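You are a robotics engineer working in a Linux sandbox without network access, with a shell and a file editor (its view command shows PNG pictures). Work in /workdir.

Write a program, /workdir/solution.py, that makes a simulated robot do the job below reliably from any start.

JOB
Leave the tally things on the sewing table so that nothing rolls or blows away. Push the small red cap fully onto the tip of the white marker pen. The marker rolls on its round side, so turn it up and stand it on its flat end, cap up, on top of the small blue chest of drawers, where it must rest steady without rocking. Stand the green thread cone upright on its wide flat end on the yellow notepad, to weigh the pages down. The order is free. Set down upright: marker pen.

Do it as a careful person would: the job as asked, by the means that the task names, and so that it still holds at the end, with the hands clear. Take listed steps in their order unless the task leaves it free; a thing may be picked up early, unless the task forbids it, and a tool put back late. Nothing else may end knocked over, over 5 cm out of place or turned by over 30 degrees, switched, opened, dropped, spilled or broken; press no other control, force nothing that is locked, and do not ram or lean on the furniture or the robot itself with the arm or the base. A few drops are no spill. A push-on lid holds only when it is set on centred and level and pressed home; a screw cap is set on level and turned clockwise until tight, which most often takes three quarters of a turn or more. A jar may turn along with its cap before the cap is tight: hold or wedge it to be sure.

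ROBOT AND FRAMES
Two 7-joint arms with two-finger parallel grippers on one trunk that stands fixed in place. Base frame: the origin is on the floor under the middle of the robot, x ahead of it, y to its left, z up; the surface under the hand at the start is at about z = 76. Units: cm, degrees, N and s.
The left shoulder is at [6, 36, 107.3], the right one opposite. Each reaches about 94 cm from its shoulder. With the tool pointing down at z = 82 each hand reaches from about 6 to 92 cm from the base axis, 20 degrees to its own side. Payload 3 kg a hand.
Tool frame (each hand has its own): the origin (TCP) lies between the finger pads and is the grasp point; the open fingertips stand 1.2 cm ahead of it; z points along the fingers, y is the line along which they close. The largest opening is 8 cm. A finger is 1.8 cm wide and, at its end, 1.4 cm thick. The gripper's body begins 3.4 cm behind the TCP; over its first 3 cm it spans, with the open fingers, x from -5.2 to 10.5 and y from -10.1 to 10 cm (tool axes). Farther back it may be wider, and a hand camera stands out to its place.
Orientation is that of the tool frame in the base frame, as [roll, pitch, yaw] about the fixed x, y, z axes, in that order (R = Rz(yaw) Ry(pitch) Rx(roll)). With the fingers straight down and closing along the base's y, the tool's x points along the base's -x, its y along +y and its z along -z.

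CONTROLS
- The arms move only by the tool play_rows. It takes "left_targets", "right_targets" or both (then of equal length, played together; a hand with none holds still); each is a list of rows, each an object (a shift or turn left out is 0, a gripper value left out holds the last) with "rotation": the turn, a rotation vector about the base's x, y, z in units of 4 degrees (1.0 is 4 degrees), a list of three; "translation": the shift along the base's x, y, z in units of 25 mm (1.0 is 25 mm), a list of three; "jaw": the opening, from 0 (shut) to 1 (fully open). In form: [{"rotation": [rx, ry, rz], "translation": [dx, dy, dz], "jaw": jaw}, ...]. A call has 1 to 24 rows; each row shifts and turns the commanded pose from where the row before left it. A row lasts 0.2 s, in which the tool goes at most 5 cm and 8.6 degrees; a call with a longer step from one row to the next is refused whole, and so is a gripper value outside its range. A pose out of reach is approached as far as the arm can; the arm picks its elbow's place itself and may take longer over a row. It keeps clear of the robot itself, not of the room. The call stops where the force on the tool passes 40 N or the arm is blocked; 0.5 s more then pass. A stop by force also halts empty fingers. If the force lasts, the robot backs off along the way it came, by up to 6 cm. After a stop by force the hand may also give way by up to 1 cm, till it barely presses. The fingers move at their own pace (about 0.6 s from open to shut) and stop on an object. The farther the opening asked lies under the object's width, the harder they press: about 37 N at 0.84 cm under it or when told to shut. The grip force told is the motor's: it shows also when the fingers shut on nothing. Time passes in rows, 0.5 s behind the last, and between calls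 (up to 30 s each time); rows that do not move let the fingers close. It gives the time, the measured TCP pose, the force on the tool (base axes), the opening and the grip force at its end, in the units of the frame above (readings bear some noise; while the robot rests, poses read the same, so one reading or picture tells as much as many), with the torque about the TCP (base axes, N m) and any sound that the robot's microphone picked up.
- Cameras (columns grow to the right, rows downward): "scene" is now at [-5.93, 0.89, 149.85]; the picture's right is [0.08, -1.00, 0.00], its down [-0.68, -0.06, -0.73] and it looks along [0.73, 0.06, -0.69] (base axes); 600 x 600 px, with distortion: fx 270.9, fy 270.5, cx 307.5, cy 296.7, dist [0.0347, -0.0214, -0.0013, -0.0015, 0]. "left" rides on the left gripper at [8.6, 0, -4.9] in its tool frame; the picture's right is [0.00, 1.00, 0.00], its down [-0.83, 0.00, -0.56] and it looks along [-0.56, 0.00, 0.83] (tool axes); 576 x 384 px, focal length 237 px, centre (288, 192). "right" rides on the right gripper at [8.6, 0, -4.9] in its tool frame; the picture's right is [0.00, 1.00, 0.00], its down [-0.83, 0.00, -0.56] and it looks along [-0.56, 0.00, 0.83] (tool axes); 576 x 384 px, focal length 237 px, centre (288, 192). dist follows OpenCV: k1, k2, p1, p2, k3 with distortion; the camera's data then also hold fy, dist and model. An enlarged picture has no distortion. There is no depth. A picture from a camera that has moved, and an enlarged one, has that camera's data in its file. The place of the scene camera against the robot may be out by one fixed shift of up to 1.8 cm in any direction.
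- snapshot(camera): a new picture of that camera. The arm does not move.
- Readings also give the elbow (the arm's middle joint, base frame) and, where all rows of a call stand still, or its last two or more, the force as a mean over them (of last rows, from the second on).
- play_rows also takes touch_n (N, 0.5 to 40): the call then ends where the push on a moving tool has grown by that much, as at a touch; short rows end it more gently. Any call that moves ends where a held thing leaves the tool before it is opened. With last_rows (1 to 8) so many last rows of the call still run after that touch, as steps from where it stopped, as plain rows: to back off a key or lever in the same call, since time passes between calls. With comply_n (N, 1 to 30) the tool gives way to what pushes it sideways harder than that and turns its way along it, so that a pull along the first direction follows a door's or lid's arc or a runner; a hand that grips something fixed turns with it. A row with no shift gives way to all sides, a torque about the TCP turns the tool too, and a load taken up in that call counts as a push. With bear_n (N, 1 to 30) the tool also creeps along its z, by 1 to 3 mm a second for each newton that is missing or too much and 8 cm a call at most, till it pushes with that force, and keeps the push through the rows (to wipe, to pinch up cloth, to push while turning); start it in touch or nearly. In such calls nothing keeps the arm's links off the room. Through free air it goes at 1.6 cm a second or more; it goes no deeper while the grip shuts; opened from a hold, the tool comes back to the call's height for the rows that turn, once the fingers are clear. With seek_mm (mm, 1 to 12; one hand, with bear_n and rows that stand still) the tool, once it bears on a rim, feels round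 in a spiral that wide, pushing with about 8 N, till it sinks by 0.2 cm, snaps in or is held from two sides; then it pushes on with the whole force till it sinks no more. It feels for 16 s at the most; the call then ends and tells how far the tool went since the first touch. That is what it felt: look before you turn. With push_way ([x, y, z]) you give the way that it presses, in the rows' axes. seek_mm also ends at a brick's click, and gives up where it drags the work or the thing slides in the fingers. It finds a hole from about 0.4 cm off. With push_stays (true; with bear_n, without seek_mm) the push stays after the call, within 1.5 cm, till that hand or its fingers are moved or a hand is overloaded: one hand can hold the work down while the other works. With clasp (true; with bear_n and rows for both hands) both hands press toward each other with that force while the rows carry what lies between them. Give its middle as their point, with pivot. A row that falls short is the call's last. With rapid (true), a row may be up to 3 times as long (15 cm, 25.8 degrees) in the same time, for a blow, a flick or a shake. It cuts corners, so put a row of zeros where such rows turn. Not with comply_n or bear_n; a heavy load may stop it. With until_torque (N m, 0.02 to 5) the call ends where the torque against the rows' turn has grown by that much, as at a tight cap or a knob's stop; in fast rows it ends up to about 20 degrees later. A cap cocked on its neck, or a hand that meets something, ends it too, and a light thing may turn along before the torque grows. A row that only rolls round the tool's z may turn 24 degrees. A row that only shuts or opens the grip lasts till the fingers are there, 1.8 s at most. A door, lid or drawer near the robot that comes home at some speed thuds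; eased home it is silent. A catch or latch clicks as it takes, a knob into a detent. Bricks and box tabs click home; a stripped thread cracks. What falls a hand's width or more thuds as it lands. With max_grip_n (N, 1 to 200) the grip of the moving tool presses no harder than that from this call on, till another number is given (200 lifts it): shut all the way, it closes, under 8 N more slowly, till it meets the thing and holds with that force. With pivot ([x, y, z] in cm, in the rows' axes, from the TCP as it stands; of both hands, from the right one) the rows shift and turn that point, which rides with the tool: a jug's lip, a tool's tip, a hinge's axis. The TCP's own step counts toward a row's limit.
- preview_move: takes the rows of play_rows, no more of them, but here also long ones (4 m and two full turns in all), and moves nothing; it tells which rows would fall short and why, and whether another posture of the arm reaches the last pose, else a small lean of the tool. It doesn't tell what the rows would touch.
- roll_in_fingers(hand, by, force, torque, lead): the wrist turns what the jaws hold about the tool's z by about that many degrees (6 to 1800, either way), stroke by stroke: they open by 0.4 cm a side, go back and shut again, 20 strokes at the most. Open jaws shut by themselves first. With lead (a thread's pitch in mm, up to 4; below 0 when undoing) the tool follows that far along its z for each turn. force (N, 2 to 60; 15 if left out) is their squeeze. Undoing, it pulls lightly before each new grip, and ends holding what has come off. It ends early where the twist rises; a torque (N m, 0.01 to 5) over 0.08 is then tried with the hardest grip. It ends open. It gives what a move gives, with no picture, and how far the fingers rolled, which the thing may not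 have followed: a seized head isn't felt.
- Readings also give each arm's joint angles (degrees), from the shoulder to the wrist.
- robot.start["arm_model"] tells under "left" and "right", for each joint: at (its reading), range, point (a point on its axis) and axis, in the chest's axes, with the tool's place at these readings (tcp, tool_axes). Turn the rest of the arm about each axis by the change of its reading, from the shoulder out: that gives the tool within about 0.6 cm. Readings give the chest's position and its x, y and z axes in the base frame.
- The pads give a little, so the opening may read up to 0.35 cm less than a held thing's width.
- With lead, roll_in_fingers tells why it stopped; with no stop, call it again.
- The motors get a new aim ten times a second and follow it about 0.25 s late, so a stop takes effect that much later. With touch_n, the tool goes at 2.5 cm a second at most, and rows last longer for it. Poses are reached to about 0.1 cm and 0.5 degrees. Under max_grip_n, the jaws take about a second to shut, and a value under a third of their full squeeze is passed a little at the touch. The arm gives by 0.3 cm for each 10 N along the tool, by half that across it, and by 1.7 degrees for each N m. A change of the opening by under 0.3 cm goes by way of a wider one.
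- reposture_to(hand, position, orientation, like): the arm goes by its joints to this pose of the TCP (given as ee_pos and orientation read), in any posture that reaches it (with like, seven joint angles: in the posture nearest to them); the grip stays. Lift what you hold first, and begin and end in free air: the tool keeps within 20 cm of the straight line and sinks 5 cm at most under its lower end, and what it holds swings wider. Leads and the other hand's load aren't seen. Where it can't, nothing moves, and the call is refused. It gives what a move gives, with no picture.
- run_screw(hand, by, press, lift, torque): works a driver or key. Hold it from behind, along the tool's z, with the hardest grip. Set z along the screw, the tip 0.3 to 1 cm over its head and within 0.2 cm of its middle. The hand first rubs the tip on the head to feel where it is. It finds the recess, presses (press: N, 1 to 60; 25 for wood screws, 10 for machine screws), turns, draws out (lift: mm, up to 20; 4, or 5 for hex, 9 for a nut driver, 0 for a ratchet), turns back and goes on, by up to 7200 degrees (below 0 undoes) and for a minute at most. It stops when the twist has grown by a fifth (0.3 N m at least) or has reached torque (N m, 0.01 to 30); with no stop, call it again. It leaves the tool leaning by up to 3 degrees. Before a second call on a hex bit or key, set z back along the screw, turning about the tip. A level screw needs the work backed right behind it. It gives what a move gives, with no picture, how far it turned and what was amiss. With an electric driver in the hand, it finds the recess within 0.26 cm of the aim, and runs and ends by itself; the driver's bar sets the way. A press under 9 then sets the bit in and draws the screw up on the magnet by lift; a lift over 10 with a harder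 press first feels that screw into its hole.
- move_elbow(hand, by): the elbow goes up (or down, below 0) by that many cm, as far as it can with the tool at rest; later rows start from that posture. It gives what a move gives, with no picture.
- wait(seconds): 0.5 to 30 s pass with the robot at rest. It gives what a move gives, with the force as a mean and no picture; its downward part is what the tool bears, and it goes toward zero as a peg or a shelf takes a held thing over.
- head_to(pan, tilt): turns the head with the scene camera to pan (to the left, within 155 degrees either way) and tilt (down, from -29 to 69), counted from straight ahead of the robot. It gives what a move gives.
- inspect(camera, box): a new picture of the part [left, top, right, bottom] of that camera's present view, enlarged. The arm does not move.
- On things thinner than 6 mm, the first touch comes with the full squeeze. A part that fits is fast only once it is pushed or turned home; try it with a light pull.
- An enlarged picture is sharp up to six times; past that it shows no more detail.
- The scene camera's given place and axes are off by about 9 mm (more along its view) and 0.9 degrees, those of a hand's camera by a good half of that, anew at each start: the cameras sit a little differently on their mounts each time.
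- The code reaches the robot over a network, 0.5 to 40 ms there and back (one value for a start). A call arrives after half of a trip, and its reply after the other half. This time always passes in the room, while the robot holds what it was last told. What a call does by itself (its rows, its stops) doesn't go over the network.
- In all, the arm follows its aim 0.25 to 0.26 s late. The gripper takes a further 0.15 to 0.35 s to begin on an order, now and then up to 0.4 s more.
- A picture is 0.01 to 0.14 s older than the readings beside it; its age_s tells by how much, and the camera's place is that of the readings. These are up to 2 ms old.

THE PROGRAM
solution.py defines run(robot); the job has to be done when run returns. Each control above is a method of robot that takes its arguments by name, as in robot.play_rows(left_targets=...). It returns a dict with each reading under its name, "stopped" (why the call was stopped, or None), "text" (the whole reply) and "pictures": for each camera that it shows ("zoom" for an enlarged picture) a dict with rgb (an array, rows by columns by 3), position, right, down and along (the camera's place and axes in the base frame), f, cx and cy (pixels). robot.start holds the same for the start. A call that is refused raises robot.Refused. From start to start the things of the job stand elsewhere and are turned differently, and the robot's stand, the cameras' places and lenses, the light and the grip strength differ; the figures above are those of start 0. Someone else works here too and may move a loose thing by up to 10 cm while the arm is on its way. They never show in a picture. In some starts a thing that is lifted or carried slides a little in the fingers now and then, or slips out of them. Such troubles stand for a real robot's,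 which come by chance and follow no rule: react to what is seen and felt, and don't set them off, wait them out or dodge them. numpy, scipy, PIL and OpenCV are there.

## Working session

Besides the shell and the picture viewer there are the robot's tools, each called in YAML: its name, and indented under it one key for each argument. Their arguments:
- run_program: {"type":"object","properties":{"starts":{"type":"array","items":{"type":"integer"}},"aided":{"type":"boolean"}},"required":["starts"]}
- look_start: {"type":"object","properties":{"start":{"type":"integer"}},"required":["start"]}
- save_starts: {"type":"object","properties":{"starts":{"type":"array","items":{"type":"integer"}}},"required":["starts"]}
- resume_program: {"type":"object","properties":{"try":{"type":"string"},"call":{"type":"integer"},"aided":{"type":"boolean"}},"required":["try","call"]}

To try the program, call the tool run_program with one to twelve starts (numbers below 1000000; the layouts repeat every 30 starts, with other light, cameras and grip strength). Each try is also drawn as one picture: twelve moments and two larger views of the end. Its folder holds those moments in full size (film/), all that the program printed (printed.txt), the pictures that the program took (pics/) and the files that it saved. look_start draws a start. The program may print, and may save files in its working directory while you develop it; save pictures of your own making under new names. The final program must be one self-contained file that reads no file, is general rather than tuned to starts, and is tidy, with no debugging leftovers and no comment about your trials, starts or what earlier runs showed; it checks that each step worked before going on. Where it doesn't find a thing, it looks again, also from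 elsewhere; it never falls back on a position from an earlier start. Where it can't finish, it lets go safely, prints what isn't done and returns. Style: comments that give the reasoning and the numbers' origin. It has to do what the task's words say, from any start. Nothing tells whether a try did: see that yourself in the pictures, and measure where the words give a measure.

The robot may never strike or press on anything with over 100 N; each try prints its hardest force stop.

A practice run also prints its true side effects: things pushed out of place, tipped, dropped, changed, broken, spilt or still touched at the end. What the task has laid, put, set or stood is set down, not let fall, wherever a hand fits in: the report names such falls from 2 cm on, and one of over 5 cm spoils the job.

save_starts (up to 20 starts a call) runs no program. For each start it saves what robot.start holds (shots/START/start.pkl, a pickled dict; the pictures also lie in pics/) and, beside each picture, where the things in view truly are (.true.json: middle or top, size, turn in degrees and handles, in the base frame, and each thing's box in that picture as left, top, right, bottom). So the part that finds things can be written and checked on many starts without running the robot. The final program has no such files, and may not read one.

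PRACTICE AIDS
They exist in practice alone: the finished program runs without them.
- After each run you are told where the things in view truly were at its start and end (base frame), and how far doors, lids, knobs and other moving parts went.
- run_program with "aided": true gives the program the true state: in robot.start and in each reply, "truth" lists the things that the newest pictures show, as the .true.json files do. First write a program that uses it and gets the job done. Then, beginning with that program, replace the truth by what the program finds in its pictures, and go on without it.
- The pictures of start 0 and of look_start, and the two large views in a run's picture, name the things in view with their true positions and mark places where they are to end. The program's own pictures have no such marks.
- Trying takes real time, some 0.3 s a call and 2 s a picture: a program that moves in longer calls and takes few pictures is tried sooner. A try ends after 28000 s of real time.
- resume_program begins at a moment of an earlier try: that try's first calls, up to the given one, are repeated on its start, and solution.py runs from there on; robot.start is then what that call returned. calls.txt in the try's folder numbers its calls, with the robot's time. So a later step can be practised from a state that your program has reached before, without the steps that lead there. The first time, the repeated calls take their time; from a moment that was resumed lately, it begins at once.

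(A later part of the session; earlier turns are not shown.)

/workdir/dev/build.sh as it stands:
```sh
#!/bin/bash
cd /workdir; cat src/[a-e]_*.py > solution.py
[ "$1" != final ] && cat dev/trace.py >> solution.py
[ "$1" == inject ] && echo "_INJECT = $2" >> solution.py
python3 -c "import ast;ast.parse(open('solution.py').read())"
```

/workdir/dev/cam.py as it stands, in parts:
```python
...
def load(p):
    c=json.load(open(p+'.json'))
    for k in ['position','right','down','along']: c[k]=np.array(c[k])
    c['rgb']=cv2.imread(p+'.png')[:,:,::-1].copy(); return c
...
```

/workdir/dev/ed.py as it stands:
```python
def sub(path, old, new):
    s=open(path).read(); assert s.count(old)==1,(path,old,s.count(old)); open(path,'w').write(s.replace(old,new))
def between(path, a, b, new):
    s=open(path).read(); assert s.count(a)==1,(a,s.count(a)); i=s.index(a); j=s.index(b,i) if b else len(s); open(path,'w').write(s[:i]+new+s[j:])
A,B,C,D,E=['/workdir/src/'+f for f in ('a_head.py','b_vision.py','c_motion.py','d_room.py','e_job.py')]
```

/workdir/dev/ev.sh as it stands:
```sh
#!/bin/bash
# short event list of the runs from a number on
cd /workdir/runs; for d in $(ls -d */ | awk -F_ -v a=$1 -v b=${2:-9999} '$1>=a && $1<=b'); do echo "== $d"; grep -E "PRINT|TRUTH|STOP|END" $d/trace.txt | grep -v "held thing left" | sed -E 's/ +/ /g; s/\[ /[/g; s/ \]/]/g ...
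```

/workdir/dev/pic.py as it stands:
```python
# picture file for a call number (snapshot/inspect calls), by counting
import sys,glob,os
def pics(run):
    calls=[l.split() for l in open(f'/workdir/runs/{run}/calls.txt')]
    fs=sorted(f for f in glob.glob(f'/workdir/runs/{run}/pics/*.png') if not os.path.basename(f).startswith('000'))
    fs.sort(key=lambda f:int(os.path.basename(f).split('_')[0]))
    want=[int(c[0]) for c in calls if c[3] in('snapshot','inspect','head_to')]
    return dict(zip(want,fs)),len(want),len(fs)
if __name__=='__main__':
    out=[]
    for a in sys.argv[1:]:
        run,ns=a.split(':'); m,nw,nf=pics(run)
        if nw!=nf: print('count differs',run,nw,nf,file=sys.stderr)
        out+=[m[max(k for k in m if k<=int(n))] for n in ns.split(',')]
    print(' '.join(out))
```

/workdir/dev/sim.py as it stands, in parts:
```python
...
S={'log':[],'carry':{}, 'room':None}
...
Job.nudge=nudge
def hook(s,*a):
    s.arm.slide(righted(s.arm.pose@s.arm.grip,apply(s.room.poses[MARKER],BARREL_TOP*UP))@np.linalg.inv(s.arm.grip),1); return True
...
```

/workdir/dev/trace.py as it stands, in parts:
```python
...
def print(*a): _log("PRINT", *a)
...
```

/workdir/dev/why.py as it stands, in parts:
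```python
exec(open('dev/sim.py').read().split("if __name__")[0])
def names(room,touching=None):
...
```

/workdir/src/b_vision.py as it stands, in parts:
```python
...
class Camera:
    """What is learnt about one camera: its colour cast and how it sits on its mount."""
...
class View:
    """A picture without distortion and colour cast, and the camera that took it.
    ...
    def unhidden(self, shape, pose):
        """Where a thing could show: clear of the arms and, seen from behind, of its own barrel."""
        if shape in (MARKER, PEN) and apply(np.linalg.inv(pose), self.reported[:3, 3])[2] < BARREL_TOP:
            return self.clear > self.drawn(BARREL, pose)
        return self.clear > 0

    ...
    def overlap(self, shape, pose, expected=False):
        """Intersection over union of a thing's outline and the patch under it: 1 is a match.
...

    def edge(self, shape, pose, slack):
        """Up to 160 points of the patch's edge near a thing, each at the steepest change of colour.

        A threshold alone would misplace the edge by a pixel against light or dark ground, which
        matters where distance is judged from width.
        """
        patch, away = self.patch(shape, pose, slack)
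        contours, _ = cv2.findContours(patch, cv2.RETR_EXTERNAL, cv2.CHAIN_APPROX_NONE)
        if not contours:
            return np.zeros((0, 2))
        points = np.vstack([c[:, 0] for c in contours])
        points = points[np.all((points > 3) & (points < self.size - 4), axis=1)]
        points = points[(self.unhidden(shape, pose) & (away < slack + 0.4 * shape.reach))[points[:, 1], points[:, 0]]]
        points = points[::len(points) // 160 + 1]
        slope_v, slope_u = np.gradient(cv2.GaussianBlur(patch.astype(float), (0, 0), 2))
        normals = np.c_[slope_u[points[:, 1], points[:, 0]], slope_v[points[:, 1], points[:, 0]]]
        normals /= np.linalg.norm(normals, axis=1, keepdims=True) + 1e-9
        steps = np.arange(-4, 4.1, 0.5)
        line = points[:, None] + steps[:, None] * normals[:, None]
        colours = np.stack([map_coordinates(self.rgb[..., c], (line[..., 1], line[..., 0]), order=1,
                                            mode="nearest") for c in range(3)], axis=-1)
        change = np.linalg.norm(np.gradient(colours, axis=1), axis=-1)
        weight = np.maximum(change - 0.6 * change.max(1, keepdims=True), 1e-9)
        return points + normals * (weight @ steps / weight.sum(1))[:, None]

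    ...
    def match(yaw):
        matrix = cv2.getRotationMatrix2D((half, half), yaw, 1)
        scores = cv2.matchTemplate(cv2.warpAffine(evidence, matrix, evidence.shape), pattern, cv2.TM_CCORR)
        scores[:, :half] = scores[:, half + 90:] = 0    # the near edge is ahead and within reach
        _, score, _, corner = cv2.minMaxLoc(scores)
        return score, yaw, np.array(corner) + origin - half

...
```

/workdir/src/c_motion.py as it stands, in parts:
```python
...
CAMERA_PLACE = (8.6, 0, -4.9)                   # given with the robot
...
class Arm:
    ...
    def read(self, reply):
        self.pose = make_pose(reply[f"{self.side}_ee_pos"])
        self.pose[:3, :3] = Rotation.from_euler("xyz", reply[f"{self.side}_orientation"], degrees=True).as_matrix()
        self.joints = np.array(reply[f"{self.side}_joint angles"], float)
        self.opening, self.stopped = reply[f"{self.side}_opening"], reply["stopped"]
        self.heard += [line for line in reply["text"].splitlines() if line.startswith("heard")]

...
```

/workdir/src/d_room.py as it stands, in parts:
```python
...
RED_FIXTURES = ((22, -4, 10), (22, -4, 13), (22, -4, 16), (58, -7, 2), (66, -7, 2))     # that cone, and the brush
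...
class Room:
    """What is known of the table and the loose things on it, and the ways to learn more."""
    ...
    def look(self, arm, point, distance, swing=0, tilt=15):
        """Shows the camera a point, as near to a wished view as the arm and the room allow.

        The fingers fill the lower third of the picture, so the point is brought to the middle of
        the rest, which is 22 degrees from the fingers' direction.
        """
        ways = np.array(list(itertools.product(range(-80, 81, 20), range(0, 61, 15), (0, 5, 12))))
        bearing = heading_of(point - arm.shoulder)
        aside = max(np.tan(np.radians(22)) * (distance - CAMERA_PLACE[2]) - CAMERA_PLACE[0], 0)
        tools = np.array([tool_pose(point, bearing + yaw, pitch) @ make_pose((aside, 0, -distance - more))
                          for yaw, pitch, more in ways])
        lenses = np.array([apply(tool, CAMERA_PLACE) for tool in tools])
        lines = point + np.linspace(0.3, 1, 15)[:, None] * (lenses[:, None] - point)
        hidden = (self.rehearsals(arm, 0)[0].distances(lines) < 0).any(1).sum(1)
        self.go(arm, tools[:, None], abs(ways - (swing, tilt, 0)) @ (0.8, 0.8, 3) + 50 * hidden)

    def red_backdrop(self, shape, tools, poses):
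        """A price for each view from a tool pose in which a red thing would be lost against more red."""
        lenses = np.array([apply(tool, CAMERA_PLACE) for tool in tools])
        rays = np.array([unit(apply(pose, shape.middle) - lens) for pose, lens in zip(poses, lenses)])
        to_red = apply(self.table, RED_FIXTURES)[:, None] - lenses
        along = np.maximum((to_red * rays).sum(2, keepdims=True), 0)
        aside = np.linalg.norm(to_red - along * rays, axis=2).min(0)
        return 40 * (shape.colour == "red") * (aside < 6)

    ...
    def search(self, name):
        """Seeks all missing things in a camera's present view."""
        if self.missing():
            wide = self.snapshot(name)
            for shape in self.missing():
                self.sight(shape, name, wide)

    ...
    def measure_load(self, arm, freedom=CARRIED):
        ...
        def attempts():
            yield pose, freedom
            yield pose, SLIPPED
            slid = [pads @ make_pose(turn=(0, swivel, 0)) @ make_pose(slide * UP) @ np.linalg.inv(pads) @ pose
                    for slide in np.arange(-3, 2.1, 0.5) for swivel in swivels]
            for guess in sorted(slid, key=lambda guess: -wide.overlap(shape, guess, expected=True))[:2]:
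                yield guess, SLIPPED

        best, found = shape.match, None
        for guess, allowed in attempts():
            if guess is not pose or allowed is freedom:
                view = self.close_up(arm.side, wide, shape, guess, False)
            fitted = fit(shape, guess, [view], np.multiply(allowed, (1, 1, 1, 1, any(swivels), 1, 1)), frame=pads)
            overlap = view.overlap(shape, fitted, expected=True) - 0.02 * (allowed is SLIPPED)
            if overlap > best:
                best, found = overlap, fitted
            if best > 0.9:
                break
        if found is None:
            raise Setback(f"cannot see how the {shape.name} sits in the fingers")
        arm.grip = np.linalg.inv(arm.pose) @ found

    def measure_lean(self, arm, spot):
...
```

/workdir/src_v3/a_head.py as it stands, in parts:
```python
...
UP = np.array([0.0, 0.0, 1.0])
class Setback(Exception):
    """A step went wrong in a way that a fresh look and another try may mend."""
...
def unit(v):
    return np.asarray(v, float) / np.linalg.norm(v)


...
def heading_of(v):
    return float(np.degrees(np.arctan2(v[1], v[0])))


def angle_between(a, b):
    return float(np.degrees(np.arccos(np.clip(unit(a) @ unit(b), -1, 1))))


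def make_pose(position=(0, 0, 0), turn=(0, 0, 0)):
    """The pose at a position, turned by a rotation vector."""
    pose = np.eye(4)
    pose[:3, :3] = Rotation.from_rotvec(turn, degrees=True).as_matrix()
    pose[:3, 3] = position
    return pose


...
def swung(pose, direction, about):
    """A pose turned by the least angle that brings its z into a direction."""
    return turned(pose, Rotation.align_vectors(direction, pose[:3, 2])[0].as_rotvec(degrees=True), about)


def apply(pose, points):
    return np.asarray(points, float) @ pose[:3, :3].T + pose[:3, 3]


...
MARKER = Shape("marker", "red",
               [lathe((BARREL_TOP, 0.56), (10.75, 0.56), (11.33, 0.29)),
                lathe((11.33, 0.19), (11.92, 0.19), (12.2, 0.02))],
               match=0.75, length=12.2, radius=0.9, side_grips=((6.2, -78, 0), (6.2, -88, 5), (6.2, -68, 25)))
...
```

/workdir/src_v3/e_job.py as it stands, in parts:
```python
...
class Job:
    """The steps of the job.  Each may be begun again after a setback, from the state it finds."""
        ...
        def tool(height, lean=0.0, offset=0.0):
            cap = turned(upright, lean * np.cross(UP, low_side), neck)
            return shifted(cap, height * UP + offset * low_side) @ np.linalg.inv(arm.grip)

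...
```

View /tmp/m2.png

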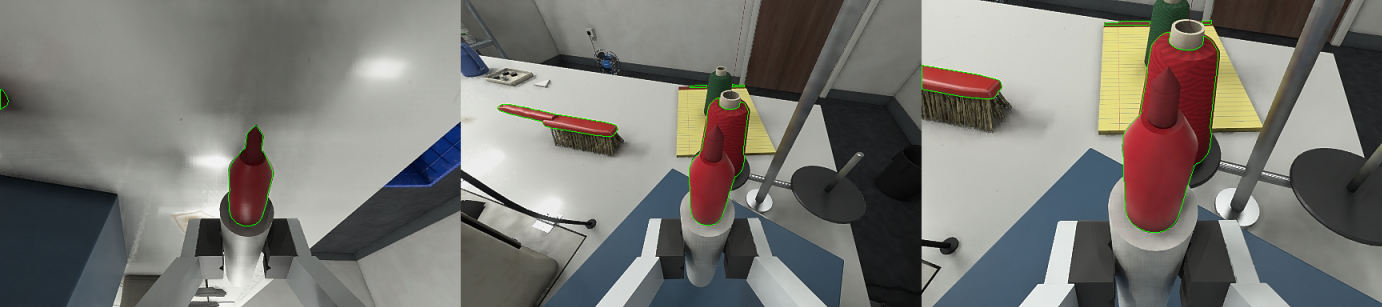

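```bash
cd /workdir && python3 - <<'E'
import glob,re,numpy as np,collections
R=collections.defaultdict(list)
for f in sorted(glob.glob('runs/03[4-9]*/trace.txt')+glob.glob('runs/04*/trace.txt')):
    for l in open(f):
        m=re.match(r'\[(\d+) .*?\] load (capped marker|\w+) .*iou ([\d.]+)',l)
        if m: R[m[2]].append((float(m[3]),f.split('/')[1].replace('_start','/'),m[1]))
for k,v in R.items():
    a=np.array([x[0] for x in v]); print(k,len(a),np.percentile(a,[1,5,25,50]).round(2), (a<0.88).sum())
    print('   ',[f"{x[0]} {x[1]}:{x[2]}" for x in sorted(v)[:14] if x[0]<0.9])
E
```

```text
cone 289 [0.93 0.94 0.96 0.97] 0
    []
marker 304 [0.82 0.87 0.95 0.96] 16
    ['0.79 041/425:105', '0.81 035/5:142', '0.82 035/5:137', '0.82 037/52:111', '0.82 039/349:106', '0.82 041/349:99', '0.83 037/52:106', '0.83 039/349:109', '0.83 041/349:102', '0.84 035/14:181', '0.84 036/5:589', '0.84 041/425:100', '0.86 037/49:248', '0.87 035/5:180']
cap 253 [0.91 0.92 0.96 0.98] 0
    []
capped marker 73 [0.89 0.9  0.95 0.96] 0
    ['0.88 035/14:282', '0.89 035/14:290', '0.89 035/22:432', '0.89 035/5:280']
```

```bash
cd /workdir && python3 - <<'E'
exec(open('dev/ed.py').read())
sub(B,'''    def edge(self, shape, pose, slack):
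''','''    def filled(self, shape, pose):
        """How much of a thing's outline shows its colour, whatever lies around it."""
        patch, away = self.patch(shape, pose, 0)
        inside = self.unhidden(shape, pose) & (away == 0)
        return patch[inside].sum() / max(inside.sum(), 1)

    def edge(self, shape, pose, slack):
''')
sub(D,'''        best, found = shape.match, None
        for guess, allowed in attempts():
''','''        best, found = 0.87, None    # against more red a wrong fit overlaps by up to this much
        for guess, allowed in attempts():
''')
sub(D,'''        if found is None:
            raise Setback(f"cannot see how the {shape.name} sits in the fingers")
        arm.grip = np.linalg.inv(arm.pose) @ found
''','''        if found is not None:
            arm.grip = np.linalg.inv(arm.pose) @ found
        elif wide.filled(shape, pose) < 0.9:    # a thing that fills its old outline sits as it did
            raise Setback(f"cannot see how the {shape.name} sits in the fingers")
''')
sub(D,'return 40 * (shape.colour == "red") * (aside < 6)','return 120 * (shape.colour == "red") * (aside < 6)')
E
cat > /tmp/ld2.py <<'E'
import sys,json,cv2,re,numpy as np
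sys.path.insert(0,'/workdir/dev')
from pic import pics
exec(''.join(open(f'/workdir/src/{n}.py').read() for n in ('a_head','b_vision','c_motion')))
def pic(f):
    j=json.load(open(f[:-4]+'.json')); j['rgb']=cv2.imread(f)[...,::-1].copy(); return j
C=np.eye(4); a=np.radians(34); C[:3,:3]=np.array([[0,1,0],[-np.cos(a),0,-np.sin(a)],[-np.sin(a),0,np.cos(a)]]).T; C[:3,3]=CAMERA_PLACE
for run in '041_start425 035_start5 037_start52 039_start349 041_start349 035_start14 036_start5 037_start49'.split():
    m=pics(run)[0]; cam=Camera(pic(f'/workdir/runs/{run}/pics/000_left.png')); good=None; out=[]
    for l in open(f'/workdir/runs/{run}/trace.txt'):
        if k:=re.search(r'mount \[(.*?)\]',l): cam.mount=np.array(k[1].split(),float)
        if k:=re.match(r'\[(\d+) .*?\] load marker \[(.*?)\] z\[(.*?)\].*iou ([\d.]+)',l):
            p,z=np.array(k[2].split(),float),np.array(k[3].split(),float)
            if float(k[4])>=0.9: good=swung(make_pose(p),z,p)
            elif good is not None:
                f=m[max(c for c in m if c<=int(k[1]) and 'zoom' not in m[c])]; v=View(pic(f),cam)
                pose=v.reported@np.linalg.inv(C)@good
                out.append(f"{k[1]}: fit {k[4]} turn {angle_between(z,good[:3,2]):.0f} old {v.overlap(MARKER,pose,True):.2f} whole {v.overlap(MARKER,pose):.2f} filled {v.filled(MARKER,pose):.2f}")
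    print(run); print('  '+'\n  '.join(out))
E
python3 /tmp/ld2.py
```

```text
041_start425
  100: fit 0.84 turn 1 old 0.80 whole 0.51 filled 0.95
  105: fit 0.79 turn 1 old 0.80 whole 0.51 filled 0.95
035_start5
  137: fit 0.82 turn 1 old 0.75 whole 0.38 filled 0.89
  142: fit 0.81 turn 1 old 0.75 whole 0.38 filled 0.90
  180: fit 0.87 turn 0 old 0.80 whole 0.39 filled 0.92
  185: fit 0.87 turn 0 old 0.80 whole 0.40 filled 0.93
037_start52
  106: fit 0.83 turn 1 old 0.79 whole 0.36 filled 0.93
  111: fit 0.82 turn 1 old 0.79 whole 0.37 filled 0.93
039_start349
  106: fit 0.82 turn 5 old 0.78 whole 0.55 filled 0.92
  109: fit 0.83 turn 6 old 0.78 whole 0.57 filled 0.92
041_start349
  99: fit 0.82 turn 4 old 0.77 whole 0.53 filled 0.90
  102: fit 0.83 turn 11 old 0.76 whole 0.56 filled 0.90
035_start14
  181: fit 0.84 turn 1 old 0.80 whole 0.35 filled 0.92
  187: fit 0.88 turn 0 old 0.82 whole 0.33 filled 0.92
036_start5
  589: fit 0.84 turn 0 old 0.00 whole 0.00 filled 0.00
037_start49
  248: fit 0.86 turn 2 old 0.71 whole 0.40 filled 0.81
  253: fit 0.88 turn 2 old 0.72 whole 0.41 filled 0.82
```

```bash
cd /workdir && python3 - <<'E'
s=open('/tmp/ld2.py').read()
s=s.replace("'041_start425 035_start5 037_start52 039_start349 041_start349 035_start14 036_start5 037_start49'","'041_start425 041_start349 037_start49'")
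s=s.replace('''out.append(f"{k[1]}: fit''','''tool=v.reported@np.linalg.inv(C)
                out.append(' swivel '+' '.join(f"{w}:{v.filled(MARKER,tool@make_pose(turn=(0,w,0))@good):.2f}" for w in (-12,-8,-4,0,4,8,12))+'  slide '+' '.join(f"{w}:{v.filled(MARKER,pose@make_pose(w*UP)):.2f}" for w in (-1,-.5,.5,1)))
                (f"{k[1]}: fit''')
exec(s)
E
```

```text
041_start425
   swivel -12:0.87 -8:0.91 -4:0.95 0:0.95 4:0.86 8:0.74 12:0.61  slide -1:0.73 -0.5:0.85 0.5:0.89 1:0.81
   swivel -12:0.88 -8:0.91 -4:0.95 0:0.95 4:0.86 8:0.74 12:0.62  slide -1:0.74 -0.5:0.85 0.5:0.90 1:0.82
041_start349
   swivel -12:0.80 -8:0.85 -4:0.89 0:0.90 4:0.81 8:0.67 12:0.50  slide -1:0.73 -0.5:0.82 0.5:0.88 1:0.75
   swivel -12:0.82 -8:0.86 -4:0.90 0:0.90 4:0.82 8:0.68 12:0.50  slide -1:0.73 -0.5:0.82 0.5:0.89 1:0.74
037_start49
   swivel -12:0.62 -8:0.68 -4:0.74 0:0.81 4:0.85 8:0.77 12:0.60  slide -1:0.86 -0.5:0.91 0.5:0.69 1:0.56
   swivel -12:0.64 -8:0.69 -4:0.75 0:0.82 4:0.86 8:0.76 12:0.60  slide -1:0.86 -0.5:0.92 0.5:0.70 1:0.57
```

```bash
cd /workdir && sed -i 's/wide.filled(shape, pose) < 0.9:    #/wide.filled(shape, pose) < 0.85:   #/' src/d_room.py && python3 - <<'E'
s=open('dev/sim.py').read()
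if 'RED!' not in s:
    s=s.replace("def hook(s,*a):","""_lower=Job.lower_onto
def lower(s,spot):
    a=s.arm
    if a.load is MARKER: S['log'].append(f"h{heading_of(a.pose[:3,2]):.0f}"+'RED!'*bool(s.room.red_backdrop(MARKER,[a.pose],[a.pose@a.grip])[0]))
    _lower(s,spot)
Job.lower_onto=lower
def hook(s,*a):""",1)
    open('dev/sim.py','w').write(s)
E
(OMP_NUM_THREADS=1 timeout 560 python3 dev/sim.py 5 14 1 2 8 11 13 > /tmp/s1.txt 2>&1 & OMP_NUM_THREADS=1 timeout 560 python3 dev/sim.py 19 22 17 21 23 28 6 > /tmp/s2.txt 2>&1; wait); cat /tmp/s1.txt /tmp/s2.txt | sed -E "s/cone len.*mark len/mark len/; s/'//g" | cut -c1-125; dev/build.sh
```

```text
5 [True, True] [cone@10, mark@88, h-105, cap@32] mark len 35 top 22 edge 9 | cap len 38 top 30 edge 7 14s
14 [True, True] [cone@10, mark@88, h-60, cap@32] mark len 36 top 21 edge 9 | cap len 38 top 30 edge 6 20s
1 [True, True] [cone@10, mark@78, h-45, cap@20] mark len 40 top 21 edge 9 | cap len 43 top 31 edge 6 15s
2 [True, True] [cone@28, mark@78, h-45, cap@20] mark len 38 top 21 edge 9 | cap len 43 top 31 edge 6 17s
8 [True, True] [cone@10, mark@78, h-60, cap@20] mark len 38 top 21 edge 9 | cap len 42 top 31 edge 6 18s
11 [True, True] [cone@10, mark@78, h-75, cap@20] mark len 41 top 25 edge 9 | cap len 40 top 31 edge 7 19s
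13 [True, True] [cone@10, mark@78, h-60, cap@20] mark len 40 top 21 edge 9 | cap len 41 top 31 edge 6 17s
19 [True, True] [cone@10, mark@78, h-90, cap@20] mark len 39 top 21 edge 10 | cap len 38 top 31 edge 7 16s
22 [True, True] [cone@45, mark@78, h-90, cap@20] mark len 36 top 21 edge 8 | cap len 40 top 31 edge 6 19s
17 [True, True] [cone@28, mark@78, h-60, cap@20] mark len 37 top 21 edge 9 | cap len 43 top 31 edge 7 15s
21 [True, True] [cone@10, mark@78, h-45, cap@20] mark len 39 top 22 edge 9 | cap len 42 top 31 edge 7 17s
23 [True, True] [cone@10, mark@78, h-60, cap@20] mark len 39 top 21 edge 9 | cap len 41 top 31 edge 6 17s
28 [True, True] [cone@10, mark@78, h-60, cap@20] mark len 40 top 21 edge 9 | cap len 42 top 31 edge 6 17s
6 [True, True] [cone@10, mark@78, h-45, cap@20] mark len 40 top 22 edge 9 | cap len 42 top 31 edge 6 18s
```

```bash
cd /workdir && python3 - <<'E'
exec(open('dev/ed.py').read())
sub(D,'''        lenses = np.array([apply(tool, CAMERA_PLACE) for tool in tools])
        rays = np.array([unit(apply(pose, shape.middle) - lens) for pose, lens in zip(poses, lenses)])
        to_red = apply(self.table, RED_FIXTURES)[:, None] - lenses
        along = np.maximum((to_red * rays).sum(2, keepdims=True), 0)
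        aside = np.linalg.norm(to_red - along * rays, axis=2).min(0)
        return 120 * (shape.colour == "red") * (aside < 6)
''','''        lenses = np.array([apply(tool, [CAMERA_PLACE]) for tool in tools])
        points = np.outer(np.linspace(shape.low[2], shape.high[2], 3), UP)
        rays = np.array([apply(pose, points) for pose in poses]) - lenses
        rays /= np.linalg.norm(rays, axis=2, keepdims=True)
        to_red = apply(self.table, RED_FIXTURES)[:, None, None] - lenses
        along = np.maximum((to_red * rays).sum(3, keepdims=True), 0)
        aside = np.linalg.norm(to_red - along * rays, axis=3).min((0, 2))
        return 60 * (shape.colour == "red") * (aside < 6)      # both things' half widths, at the far one
''')
E
cat > /tmp/rb.py <<'E'
import sys,json,cv2,re,numpy as np
sys.path.insert(0,'/workdir/dev')
from pic import pics
exec(''.join(open(f'/workdir/src/{n}.py').read() for n in ('a_head','b_vision','c_motion','d_room')))
C=np.eye(4); a=np.radians(34); C[:3,:3]=np.array([[0,1,0],[-np.cos(a),0,-np.sin(a)],[-np.sin(a),0,np.cos(a)]]).T; C[:3,3]=CAMERA_PLACE
for run,c,g,cone in (('041_start349',98,(-5.96,-.2,1.9),(73.5,-9)),('041_start425',100,(-6.1,0,1.2),(73.5,-9))):
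    m=pics(run)[0]; j=json.load(open(m[max(k for k in m if k<=c and 'zoom' not in m[k])][:-4]+'.json'))
    P=np.eye(4); P[:3]=np.transpose([j[k] for k in ("right","down","along","position")]); tool=P@np.linalg.inv(C)
    z=tool[2,:3]; pose=tool@swung(make_pose(g),z,g)
    class R: table=make_pose((cone[0]-22,cone[1]+4,76))
    l=apply(tool,CAMERA_PLACE); r=unit(apply(pose,MARKER.middle)-l); t=apply(R.table,RED_FIXTURES)-l
    print(run,'old aside',np.linalg.norm(t-np.outer(t@r,r),axis=1).min().round(1),'new price',Room.red_backdrop(R,MARKER,[tool],[pose]))
E
python3 /tmp/rb.py
(OMP_NUM_THREADS=1 timeout 560 python3 dev/sim.py 5 14 1 2 8 11 13 > /tmp/s1.txt 2>&1 & OMP_NUM_THREADS=1 timeout 560 python3 dev/sim.py 19 22 17 21 23 28 6 > /tmp/s2.txt 2>&1; wait); cat /tmp/s1.txt /tmp/s2.txt | sed -E "s/cone len.*mark len/mark len/; s/'//g" | cut -c1-125; dev/build.sh
```

```text
041_start349 old aside 6.5 new price [60]
041_start425 old aside 5.9 new price [60]
5 [True, True] [cone@10, mark@88, h-105, cap@32] mark len 35 top 22 edge 9 | cap len 38 top 30 edge 7 17s
14 [True, True] [cone@10, mark@88, h-60, cap@32] mark len 36 top 21 edge 9 | cap len 38 top 30 edge 6 18s
1 [True, True] [cone@10, mark@78, h-45, cap@20] mark len 40 top 21 edge 9 | cap len 43 top 31 edge 6 18s
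2 [True, True] [cone@28, mark@78, h-45, cap@20] mark len 38 top 21 edge 9 | cap len 43 top 31 edge 6 18s
8 [True, True] [cone@10, mark@78, h-60, cap@20] mark len 38 top 22 edge 9 | cap len 42 top 31 edge 6 18s
11 [True, True] [cone@10, mark@78, h-60, cap@20] mark len 40 top 25 edge 9 | cap len 40 top 31 edge 7 18s
13 [True, True] [cone@10, mark@78, h-60, cap@20] mark len 40 top 21 edge 9 | cap len 41 top 31 edge 6 16s
19 [True, True] [cone@10, mark@78, h-60, cap@20] mark len 42 top 21 edge 10 | cap len 39 top 31 edge 7 17s
22 [True, True] [cone@45, mark@78, h-105, cap@20] mark len 35 top 21 edge 8 | cap len 39 top 31 edge 6 18s
17 [True, True] [cone@28, mark@78, h-60, cap@20] mark len 37 top 21 edge 9 | cap len 43 top 31 edge 7 17s
21 [True, True] [cone@10, mark@78, h-45, cap@20] mark len 39 top 22 edge 9 | cap len 42 top 31 edge 7 19s
23 [True, True] [cone@10, mark@78, h-60, cap@20] mark len 39 top 21 edge 9 | cap len 41 top 31 edge 6 17s
28 [True, True] [cone@10, mark@78, h-60, cap@20] mark len 40 top 21 edge 9 | cap len 42 top 31 edge 6 18s
6 [True, True] [cone@10, mark@78, h-45, cap@20] mark len 40 top 22 edge 9 | cap len 42 top 31 edge 6 15s
```

run_program:
  starts: [349,425,485,494,499,502]
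  aided: false

```text
start 349: the program ran to its end; ended at 239 s after 168 calls; force stops 0; side effects: none; picture: runs/042_start349/film.png
truly, at the start (base frame, cm): marker pen middle [61.9, 25.9, 76.9], turned 124.0 degrees; small parts chest middle [71.9, 7.6, 82.1], turned -106.0 degrees; green thread cone middle [56.6, -20.9, 82.0], turned -180.0 degrees; tally pad middle [78.5, -31.8, 76.4], turned -160.0 degrees; red thread cone middle [73.5, -9.0, 89.0], turned 180.0 degrees; marker cap middle [58.0, 14.8, 78.3], turned 180.0 degrees; upper parts drawer middle [71.7, 6.9, 83.7], slid to 0.0 (shut 0.0, open 11.0); handwheel middle [88.3, 14.5, 96.2], turned to 0.0 degrees (shut 0.0, open 360.0); lower parts drawer middle [71.7, 6.9, 77.9], slid to 0.0 (shut 0.0, open 11.0); bobbin winder latch middle [93.3, 11.9, 102.0], turned to -35.0 degrees (shut -35.0, open 10.0); stitch length dial middle [96.5, 20.6, 92.8], turned to -15.0 degrees (shut -105.0, open 105.0)
truly, at the end (base frame, cm): marker pen middle [72.0, 7.5, 94.3], turned -87.0 degrees; small parts chest middle [71.9, 7.6, 82.1], turned -106.0 degrees; green thread cone middle [78.4, -30.5, 82.8], turned -166.0 degrees; tally pad middle [78.5, -31.8, 76.4], turned -160.0 degrees
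truly, parts that move: upper parts drawer slides from 0 (shut) to 110 (open) mm: 0 at the start, 0 to 0 on the way, 0 at the end; handwheel turns from 0 (shut) to 360 (open) degrees: 0 at the start, 0 to 0 on the way, 0 at the end; lower parts drawer slides from 0 (shut) to 110 (open) mm: 0 at the start, 0 to 0 on the way, 0 at the end; bobbin winder latch turns from -35 (shut) to 10 (open) degrees: -35 at the start, -35 to -35 on the way, -35 at the end; stitch length dial turns from -105 (shut) to 105 (open) degrees: -15 at the start, -15 to -15 on the way, -15 at the end; reverse lever turns from 0 (shut) to 25 (open) degrees: -0 at the start, -0 to -0 on the way, -0 at the end; bobbin winder spindle turns from 0 (shut) to 360 (open) degrees: 0 at the start, 0 to 0 on the way, 0 at the end; needle lamp switch turns from -40 (shut) to 40 (open) degrees: -40 at the start, -40 to -40 on the way, -40 at the end

start 425: the program ran to its end; ended at 241 s after 171 calls; force stops 0; side effects: none; picture: runs/042_start425/film.png
truly, at the start (base frame, cm): marker pen middle [61.9, 25.9, 76.9], turned 124.0 degrees; small parts chest middle [70.5, 8.1, 82.1], turned -1.0 degrees; green thread cone middle [60.0, -22.6, 82.0], turned -90.0 degrees; tally pad middle [85.7, -32.7, 76.4], turned 71.0 degrees; red thread cone middle [73.5, -9.0, 89.0], turned 180.0 degrees; marker cap middle [58.0, 14.8, 78.3], turned 180.0 degrees; handwheel middle [88.3, 14.5, 96.2], turned to 0.0 degrees (shut 0.0, open 360.0); bobbin winder latch middle [93.3, 11.9, 102.0], turned to -35.0 degrees (shut -35.0, open 10.0)
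truly, at the end (base frame, cm): marker pen middle [69.9, 8.8, 94.3], turned -128.0 degrees; small parts chest middle [70.5, 8.1, 82.1], turned -1.0 degrees; green thread cone middle [87.2, -32.8, 82.8], turned -82.0 degrees; tally pad middle [85.7, -32.7, 76.4], turned 71.0 degrees
truly, parts that move: handwheel turns from 0 (shut) to 360 (open) degrees: 0 at the start, 0 to 0 on the way, 0 at the end; bobbin winder latch turns from -35 (shut) to 10 (open) degrees: -35 at the start, -35 to -35 on the way, -35 at the end; lower parts drawer slides from 0 (shut) to 110 (open) mm: 0 at the start, 0 to 0 on the way, 0 at the end; stitch length dial turns from -105 (shut) to 105 (open) degrees: -15 at the start, -15 to -15 on the way, -15 at the end; reverse lever turns from 0 (shut) to 25 (open) degrees: -0 at the start, -0 to -0 on the way, -0 at the end; upper parts drawer slides from 0 (shut) to 110 (open) mm: 0 at the start, 0 to 0 on the way, 0 at the end; speed dial turns from -90 (shut) to 90 (open) degrees: 0 at the start, 0 to 0 on the way, 0 at the end; bobbin winder spindle turns from 0 (shut) to 360 (open) degrees: 0 at the start, 0 to 0 on the way, 0 at the end

start 485: the program ran to its end; ended at 234 s after 176 calls; force stops 0; side effects: none; picture: runs/042_start485/film.png
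truly, at the start (base frame, cm): marker pen middle [61.9, 25.9, 76.9], turned 124.0 degrees; small parts chest middle [70.5, 8.1, 82.1], turned -1.0 degrees; green thread cone middle [60.0, -22.6, 82.0], turned -90.0 degrees; tally pad middle [85.7, -32.7, 76.4], turned 71.0 degrees; marker cap middle [58.0, 14.8, 78.3], turned 180.0 degrees; red thread cone middle [73.5, -9.0, 89.0], turned 180.0 degrees; handwheel middle [88.3, 14.5, 96.2], turned to 0.0 degrees (shut 0.0, open 360.0); bobbin winder latch middle [93.3, 11.9, 102.0], turned to -35.0 degrees (shut -35.0, open 10.0)
truly, at the end (base frame, cm): marker pen middle [69.6, 7.8, 94.3], turned -122.0 degrees; small parts chest middle [70.5, 8.1, 82.1], turned -1.0 degrees; green thread cone middle [87.0, -33.0, 82.8], turned -110.0 degrees; tally pad middle [85.7, -32.7, 76.4], turned 71.0 degrees
truly, parts that move: handwheel turns from 0 (shut) to 360 (open) degrees: 0 at the start, 0 to 0 on the way, 0 at the end; bobbin winder latch turns from -35 (shut) to 10 (open) degrees: -35 at the start, -35 to -35 on the way, -35 at the end; stitch length dial turns from -105 (shut) to 105 (open) degrees: -15 at the start, -15 to -15 on the way, -15 at the end; reverse lever turns from 0 (shut) to 25 (open) degrees: -0 at the start, -0 to -0 on the way, -0 at the end; upper parts drawer slides from 0 (shut) to 110 (open) mm: 0 at the start, 0 to 0 on the way, 0 at the end; speed dial turns from -90 (shut) to 90 (open) degrees: 0 at the start, 0 to 0 on the way, 0 at the end; needle lamp switch turns from -40 (shut) to 40 (open) degrees: -40 at the start, -40 to -40 on the way, -40 at the end; bobbin winder spindle turns from 0 (shut) to 360 (open) degrees: 0 at the start, 0 to 0 on the way, 0 at the end

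start 494: the program ran to its end; ended at 275 s after 203 calls; force stops 0; side effects: none; picture: runs/042_start494/film.png
truly, at the start (base frame, cm): marker pen middle [18.3, 69.1, 76.9], turned 169.0 degrees; small parts chest middle [38.7, 61.9, 82.1], turned -128.0 degrees; green thread cone middle [58.3, 23.3, 82.0], turned -122.0 degrees; tally pad middle [76.5, 42.9, 76.4], turned -21.0 degrees; marker cap middle [23.5, 58.6, 78.3], turned -135.0 degrees; handwheel middle [45.1, 79.7, 96.2], turned to 0.0 degrees (shut 0.0, open 360.0); upper parts drawer middle [38.2, 61.3, 83.7], slid to 0.0 (shut 0.0, open 11.0); stitch length dial middle [46.6, 89.9, 92.8], turned to -15.0 degrees (shut -105.0, open 105.0); power switch middle [23.8, 87.2, 68.2], turned to 40.0 degrees (shut -40.0, open 40.0)
truly, at the end (base frame, cm): marker pen middle [35.1, 61.7, 94.3], turned -98.0 degrees; small parts chest middle [38.7, 61.9, 82.1], turned -128.0 degrees; green thread cone middle [76.5, 41.6, 82.8], turned -111.0 degrees; tally pad middle [76.5, 42.9, 76.4], turned -21.0 degrees; marker cap middle [35.2, 61.6, 99.3], turned -153.0 degrees; red thread cone middle [51.3, 52.7, 89.0], turned -135.0 degrees; upper parts drawer middle [38.2, 61.3, 83.7], slid to 0.0 (shut 0.0, open 11.0); lower parts drawer middle [38.2, 61.3, 77.9], slid to 0.0 (shut 0.0, open 11.0); handwheel middle [45.1, 79.7, 96.2], turned to 0.0 degrees (shut 0.0, open 360.0)
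truly, parts that move: handwheel turns from 0 (shut) to 360 (open) degrees: 0 at the start, 0 to 0 on the way, 0 at the end; upper parts drawer slides from 0 (shut) to 110 (open) mm: 0 at the start, 0 to 0 on the way, 0 at the end; stitch length dial turns from -105 (shut) to 105 (open) degrees: -15 at the start, -15 to -15 on the way, -15 at the end; power switch turns from -40 (shut) to 40 (open) degrees: 40 at the start, 40 to 40 on the way, 40 at the end; lower parts drawer slides from 0 (shut) to 110 (open) mm: 0 at the start, 0 to 0 on the way, 0 at the end; reverse lever turns from 0 (shut) to 25 (open) degrees: -0 at the start, -0 to -0 on the way, -0 at the end; speed dial turns from -90 (shut) to 90 (open) degrees: 0 at the start, 0 to 0 on the way, 0 at the end; bobbin winder latch turns from -35 (shut) to 10 (open) degrees: -35 at the start, -35 to -35 on the way, -35 at the end

start 499: the program ran to its end; ended at 227 s after 161 calls; force stops 0; side effects: none; picture: runs/042_start499/film.png
truly, at the start (base frame, cm): marker pen middle [61.9, 25.9, 76.9], turned 124.0 degrees; small parts chest middle [71.9, 7.6, 82.1], turned -106.0 degrees; green thread cone middle [56.6, -20.9, 82.0], turned -180.0 degrees; tally pad middle [78.5, -31.8, 76.4], turned -160.0 degrees; marker cap middle [58.0, 14.8, 78.3], turned 180.0 degrees; red thread cone middle [73.5, -9.0, 89.0], turned 180.0 degrees; upper parts drawer middle [71.7, 6.9, 83.7], slid to 0.0 (shut 0.0, open 11.0); lower parts drawer middle [71.7, 6.9, 77.9], slid to 0.0 (shut 0.0, open 11.0); handwheel middle [88.3, 14.5, 96.2], turned to 0.0 degrees (shut 0.0, open 360.0); bobbin winder latch middle [93.3, 11.9, 102.0], turned to -35.0 degrees (shut -35.0, open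 10.0)
truly, at the end (base frame, cm): marker pen middle [73.4, 8.3, 94.3], turned -103.0 degrees; small parts chest middle [71.9, 7.6, 82.1], turned -106.0 degrees; green thread cone middle [78.5, -30.6, 82.8], turned -155.0 degrees; tally pad middle [78.5, -31.8, 76.4], turned -160.0 degrees
truly, parts that move: upper parts drawer slides from 0 (shut) to 110 (open) mm: 0 at the start, 0 to 0 on the way, 0 at the end; lower parts drawer slides from 0 (shut) to 110 (open) mm: 0 at the start, 0 to 0 on the way, 0 at the end; handwheel turns from 0 (shut) to 360 (open) degrees: 0 at the start, 0 to 0 on the way, 0 at the end; bobbin winder latch turns from -35 (shut) to 10 (open) degrees: -35 at the start, -35 to -35 on the way, -35 at the end; stitch length dial turns from -105 (shut) to 105 (open) degrees: -15 at the start, -15 to -15 on the way, -15 at the end; reverse lever turns from 0 (shut) to 25 (open) degrees: -0 at the start, -0 to -0 on the way, -0 at the end; bobbin winder spindle turns from 0 (shut) to 360 (open) degrees: 0 at the start, 0 to 0 on the way, 0 at the end; speed dial turns from -90 (shut) to 90 (open) degrees: 0 at the start, 0 to 0 on the way, 0 at the end

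start 502: the program ran to its end; ended at 231 s after 160 calls; force stops 0; side effects: none; picture: runs/042_start502/film.png
truly, at the start (base frame, cm): marker pen middle [61.9, 30.9, 76.9], turned 124.0 degrees; small parts chest middle [71.1, 12.9, 82.1], turned 165.0 degrees; green thread cone middle [57.4, -26.6, 82.0], turned 175.0 degrees; tally pad middle [96.3, -30.5, 76.4], turned 89.0 degrees; red thread cone middle [73.5, -4.0, 89.0], turned 180.0 degrees; marker cap middle [58.0, 19.8, 78.3], turned 180.0 degrees; upper parts drawer middle [70.4, 13.1, 83.7], slid to 0.0 (shut 0.0, open 11.0); handwheel middle [88.3, 19.5, 96.2], turned to 0.0 degrees (shut 0.0, open 360.0); lower parts drawer middle [70.4, 13.1, 77.9], slid to 0.0 (shut 0.0, open 11.0); bobbin winder latch middle [93.3, 16.9, 102.0], turned to -35.0 degrees (shut -35.0, open 10.0)
truly, at the end (base frame, cm): marker pen middle [69.4, 13.7, 94.3], turned -108.0 degrees; small parts chest middle [71.1, 12.9, 82.1], turned 165.0 degrees; green thread cone middle [95.2, -28.8, 82.8], turned -156.0 degrees; tally pad middle [96.3, -30.5, 76.4], turned 89.0 degrees
truly, parts that move: upper parts drawer slides from 0 (shut) to 110 (open) mm: 0 at the start, 0 to 0 on the way, 0 at the end; handwheel turns from 0 (shut) to 360 (open) degrees: 0 at the start, 0 to 0 on the way, 0 at the end; lower parts drawer slides from 0 (shut) to 110 (open) mm: 0 at the start, 0 to 0 on the way, 0 at the end; bobbin winder latch turns from -35 (shut) to 10 (open) degrees: -35 at the start, -35 to -35 on the way, -35 at the end; stitch length dial turns from -105 (shut) to 105 (open) degrees: -15 at the start, -15 to -15 on the way, -15 at the end; reverse lever turns from 0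 (shut) to 25 (open) degrees: -0 at the start, -0 to -0 on the way, -0 at the end; bobbin winder spindle turns from 0 (shut) to 360 (open) degrees: 0 at the start, 0 to 0 on the way, 0 at the end; speed dial turns from -90 (shut) to 90 (open) degrees: 0 at the start, 0 to 0 on the way, 0 at the end
```

```bash
cd /workdir && W=130 dev/ev.sh 42 | head -80; grep "load marker" runs/042*/trace.txt | cut -c1-200 | head -30
```

```text
== 042_start349/
[42 48s] take cone right grip 10 open 5.11 N 20.9
[90 117s] take marker left grip 78 open 1.65 N 20.6
[123 169s] take cap left grip 20 open 2.14 N 21.3
[151 215s] hook True [0.32, -0.01, -0.11, -0.11, -0.23, -0.51]
[155 217s] lean 0.8 foot [0.15 -0.13 0.05]
[168 239s] Done.
[168 239s] END real 273
== 042_start425/
[43 48s] take cone right grip 10 open 4.99 N 38.2
[88 121s] take marker left grip 88 open 1.66 N 38.4
[126 171s] take cap left grip 32 open 2.07 N 38.1
[154 216s] hook True [0.31, -0.05, -0.11, -0.08, -0.25, -0.37]
[158 218s] lean 1.4 foot [0.23 -0.08 0.08]
[171 241s] Done.
[171 241s] END real 269
== 042_start485/
[43 48s] take cone right grip 10 open 5.26 N 28.8
[93 117s] take marker left grip 88 open 1.66 N 24.4
[131 166s] take cap left grip 32 open 2.12 N 29.3
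[159 210s] hook True [0.31, -0.09, -0.16, -0.27, -0.55, -0.78]
[163 212s] lean 1.1 foot [0.25 -0.01 0.05]
[176 234s] Done.
[176 234s] END real 263
== 042_start494/
[40 49s] ! the cone has moved
[58 69s] take cone left grip 10 open 4.96 N 22.6
[74 93s] ! the left arm finds no free way
[114 152s] take marker left grip 78 open 1.67 N 20
[149 197s] take cap left grip 32 open 1.78 N 23.5
[178 243s] hook True [0.43, 0.01, -0.1, -0.23, -0.35, -0.65]
[182 245s] lean 0.5 foot [0. 0. 0.01]
[203 275s] Done.
[203 275s] END real 278
== 042_start499/
[38 44s] take cone right grip 10 open 4.98 N 39.7
[82 109s] take marker left grip 78 open 1.63 N 38.5
[115 155s] take cap left grip 20 open 2.09 N 39.1
[144 201s] hook True [0.29, -0.07, -0.22, -0.29, -0.45, -0.77]
[148 204s] lean 0.3 foot [0.11 -0.1 -0.04]
[161 227s] Done.
[161 227s] END real 242
== 042_start502/
[37 46s] take cone right grip 28 open 4.89 N 40.4
[81 115s] take marker left grip 78 open 1.62 N 40.6
[115 161s] take cap left grip 20 open 2.12 N 41.2
[143 206s] hook True [0.28, -0.09, -0.18, -0.32, -0.53, -0.71]
[147 209s] lean 0.2 foot [0.03 -0.04 -0.06]
[160 231s] Done.
[160 231s] END real 253
runs/042_start349/trace.txt:[91 117s] load marker [-5.99 -0.12  1.94] z[ 0.98  0.   -0.21] h16 tilt 89.9 open 1.65 iou 0.97 
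runs/042_start349/trace.txt:[93 119s] load marker [-6.   -0.13  1.94] z[ 0.98  0.   -0.21] h17 tilt 89.9 open 1.65 iou 0.96 
runs/042_start349/trace.txt:[100 137s] load marker [-5.78 -0.03  2.06] z[ 0.98  0.   -0.21] h16 tilt 0.0 open 1.65 iou 0.88 
runs/042_start349/trace.txt:[103 142s] load marker [-5.82 -0.03  2.07] z[ 0.98  0.   -0.21] h16 tilt 0.1 open 1.65 iou 0.90 
runs/042_start425/trace.txt:[90 121s] load marker [-6.09  0.02  0.56] z[ 1.   -0.   -0.03] h-62 tilt 90.0 open 1.66 iou 0.98 
runs/042_start425/trace.txt:[93 123s] load marker [-6.11  0.01  0.63] z[ 1.   -0.   -0.04] h-62 tilt 89.5 open 1.66 iou 0.96 
runs/042_start425/trace.txt:[100 137s] load marker [-6.11  0.01  0.63] z[ 1.   -0.   -0.04] h-62 tilt 0.3 open 1.65 iou 0.80 
runs/042_start425/trace.txt:[105 143s] load marker [-6.11  0.01  0.63] z[ 1.   -0.   -0.04] h-62 tilt 0.2 open 1.65 iou 0.79 
runs/042_start485/trace.txt:[95 117s] load marker [-6.35  0.02  0.73] z[ 1.   -0.   -0.03] h-81 tilt 90.2 open 1.66 iou 0.97 
runs/042_start485/trace.txt:[98 119s] load marker [-6.35 -0.01  0.6 ] z[ 1.   -0.   -0.02] h-86 tilt 90.9 open 1.66 iou 0.96 
runs/042_start485/trace.txt:[105 134s] load marker [-6.35 -0.01  0.6 ] z[ 1.   -0.   -0.02] h-86 tilt 0.1 open 1.66 iou 0.80 
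runs/042_start485/trace.txt:[110 139s] load marker [-6.35 -0.01  0.6 ] z[ 1.   -0.   -0.02] h-86 tilt 0.1 open 1.66 iou 0.79 
runs/042_start494/trace.txt:[116 152s] load marker [-5.77 -0.1   1.88] z[ 0.98 -0.   -0.21] h6 tilt 90.0 open 1.67 iou 0.97 
runs/042_start494/trace.txt:[119 154s] load marker [-5.8  -0.12  1.88] z[ 0.98 -0.   -0.2 ] h5 tilt 90.2 open 1.67 iou 0.96 
runs/042_start494/trace.txt:[124 168s] load marker [-5.76 -0.02  2.08] z[ 0.98 -0.   -0.21] h-6 tilt 0.3 open 1.67 iou 0.96 
runs/042_start494/trace.txt:[127 170s] load marker [-5.74 -0.05  2.08] z[ 0.98 -0.   -0.21] h-15 tilt 0.3 open 1.67 iou 0.97 
runs/042_start499/trace.txt:[84 109s] load marker [-6.26 -0.02  2.  ] z[ 0.98 -0.   -0.21] h-19 tilt 89.9 open 1.63 iou 0.97 
runs/042_start499/trace.txt:[87 112s] load marker [-6.24 -0.01  2.01] z[ 0.98 -0.   -0.21] h-32 tilt 89.6 open 1.63 iou 0.96 
runs/042_start499/trace.txt:[92 130s] load marker [-6.05 -0.07  2.1 ] z[ 0.98 -0.   -0.21] h-34 tilt 0.5 open 1.63 iou 0.90 
runs/042_start499/trace.txt:[95 132s] load marker [-6.06 -0.1   2.11] z[ 0.98 -0.   -0.21] h-35 tilt 0.4 open 1.63 iou 0.91 
runs/042_start502/trace.txt:[83 115s] load marker [-5.93 -0.04  1.87] z[ 0.98  0.   -0.21] h14 tilt 89.9 open 1.62 iou 0.96 
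runs/042_start502/trace.txt:[86 118s] load marker [-5.93 -0.07  1.91] z[ 0.98  0.   -0.22] h13 tilt 89.7 open 1.62 iou 0.95 
runs/042_start502/trace.txt:[91 136s] load marker [-5.81 -0.1   1.9 ] z[ 0.98  0.   -0.22] h14 tilt 0.3 open 1.62 iou 0.97 
runs/042_start502/trace.txt:[94 138s] load marker [-5.83 -0.13  1.9 ] z[ 0.98  0.   -0.22] h14 tilt 0.3 open 1.62 iou 0.96 
```

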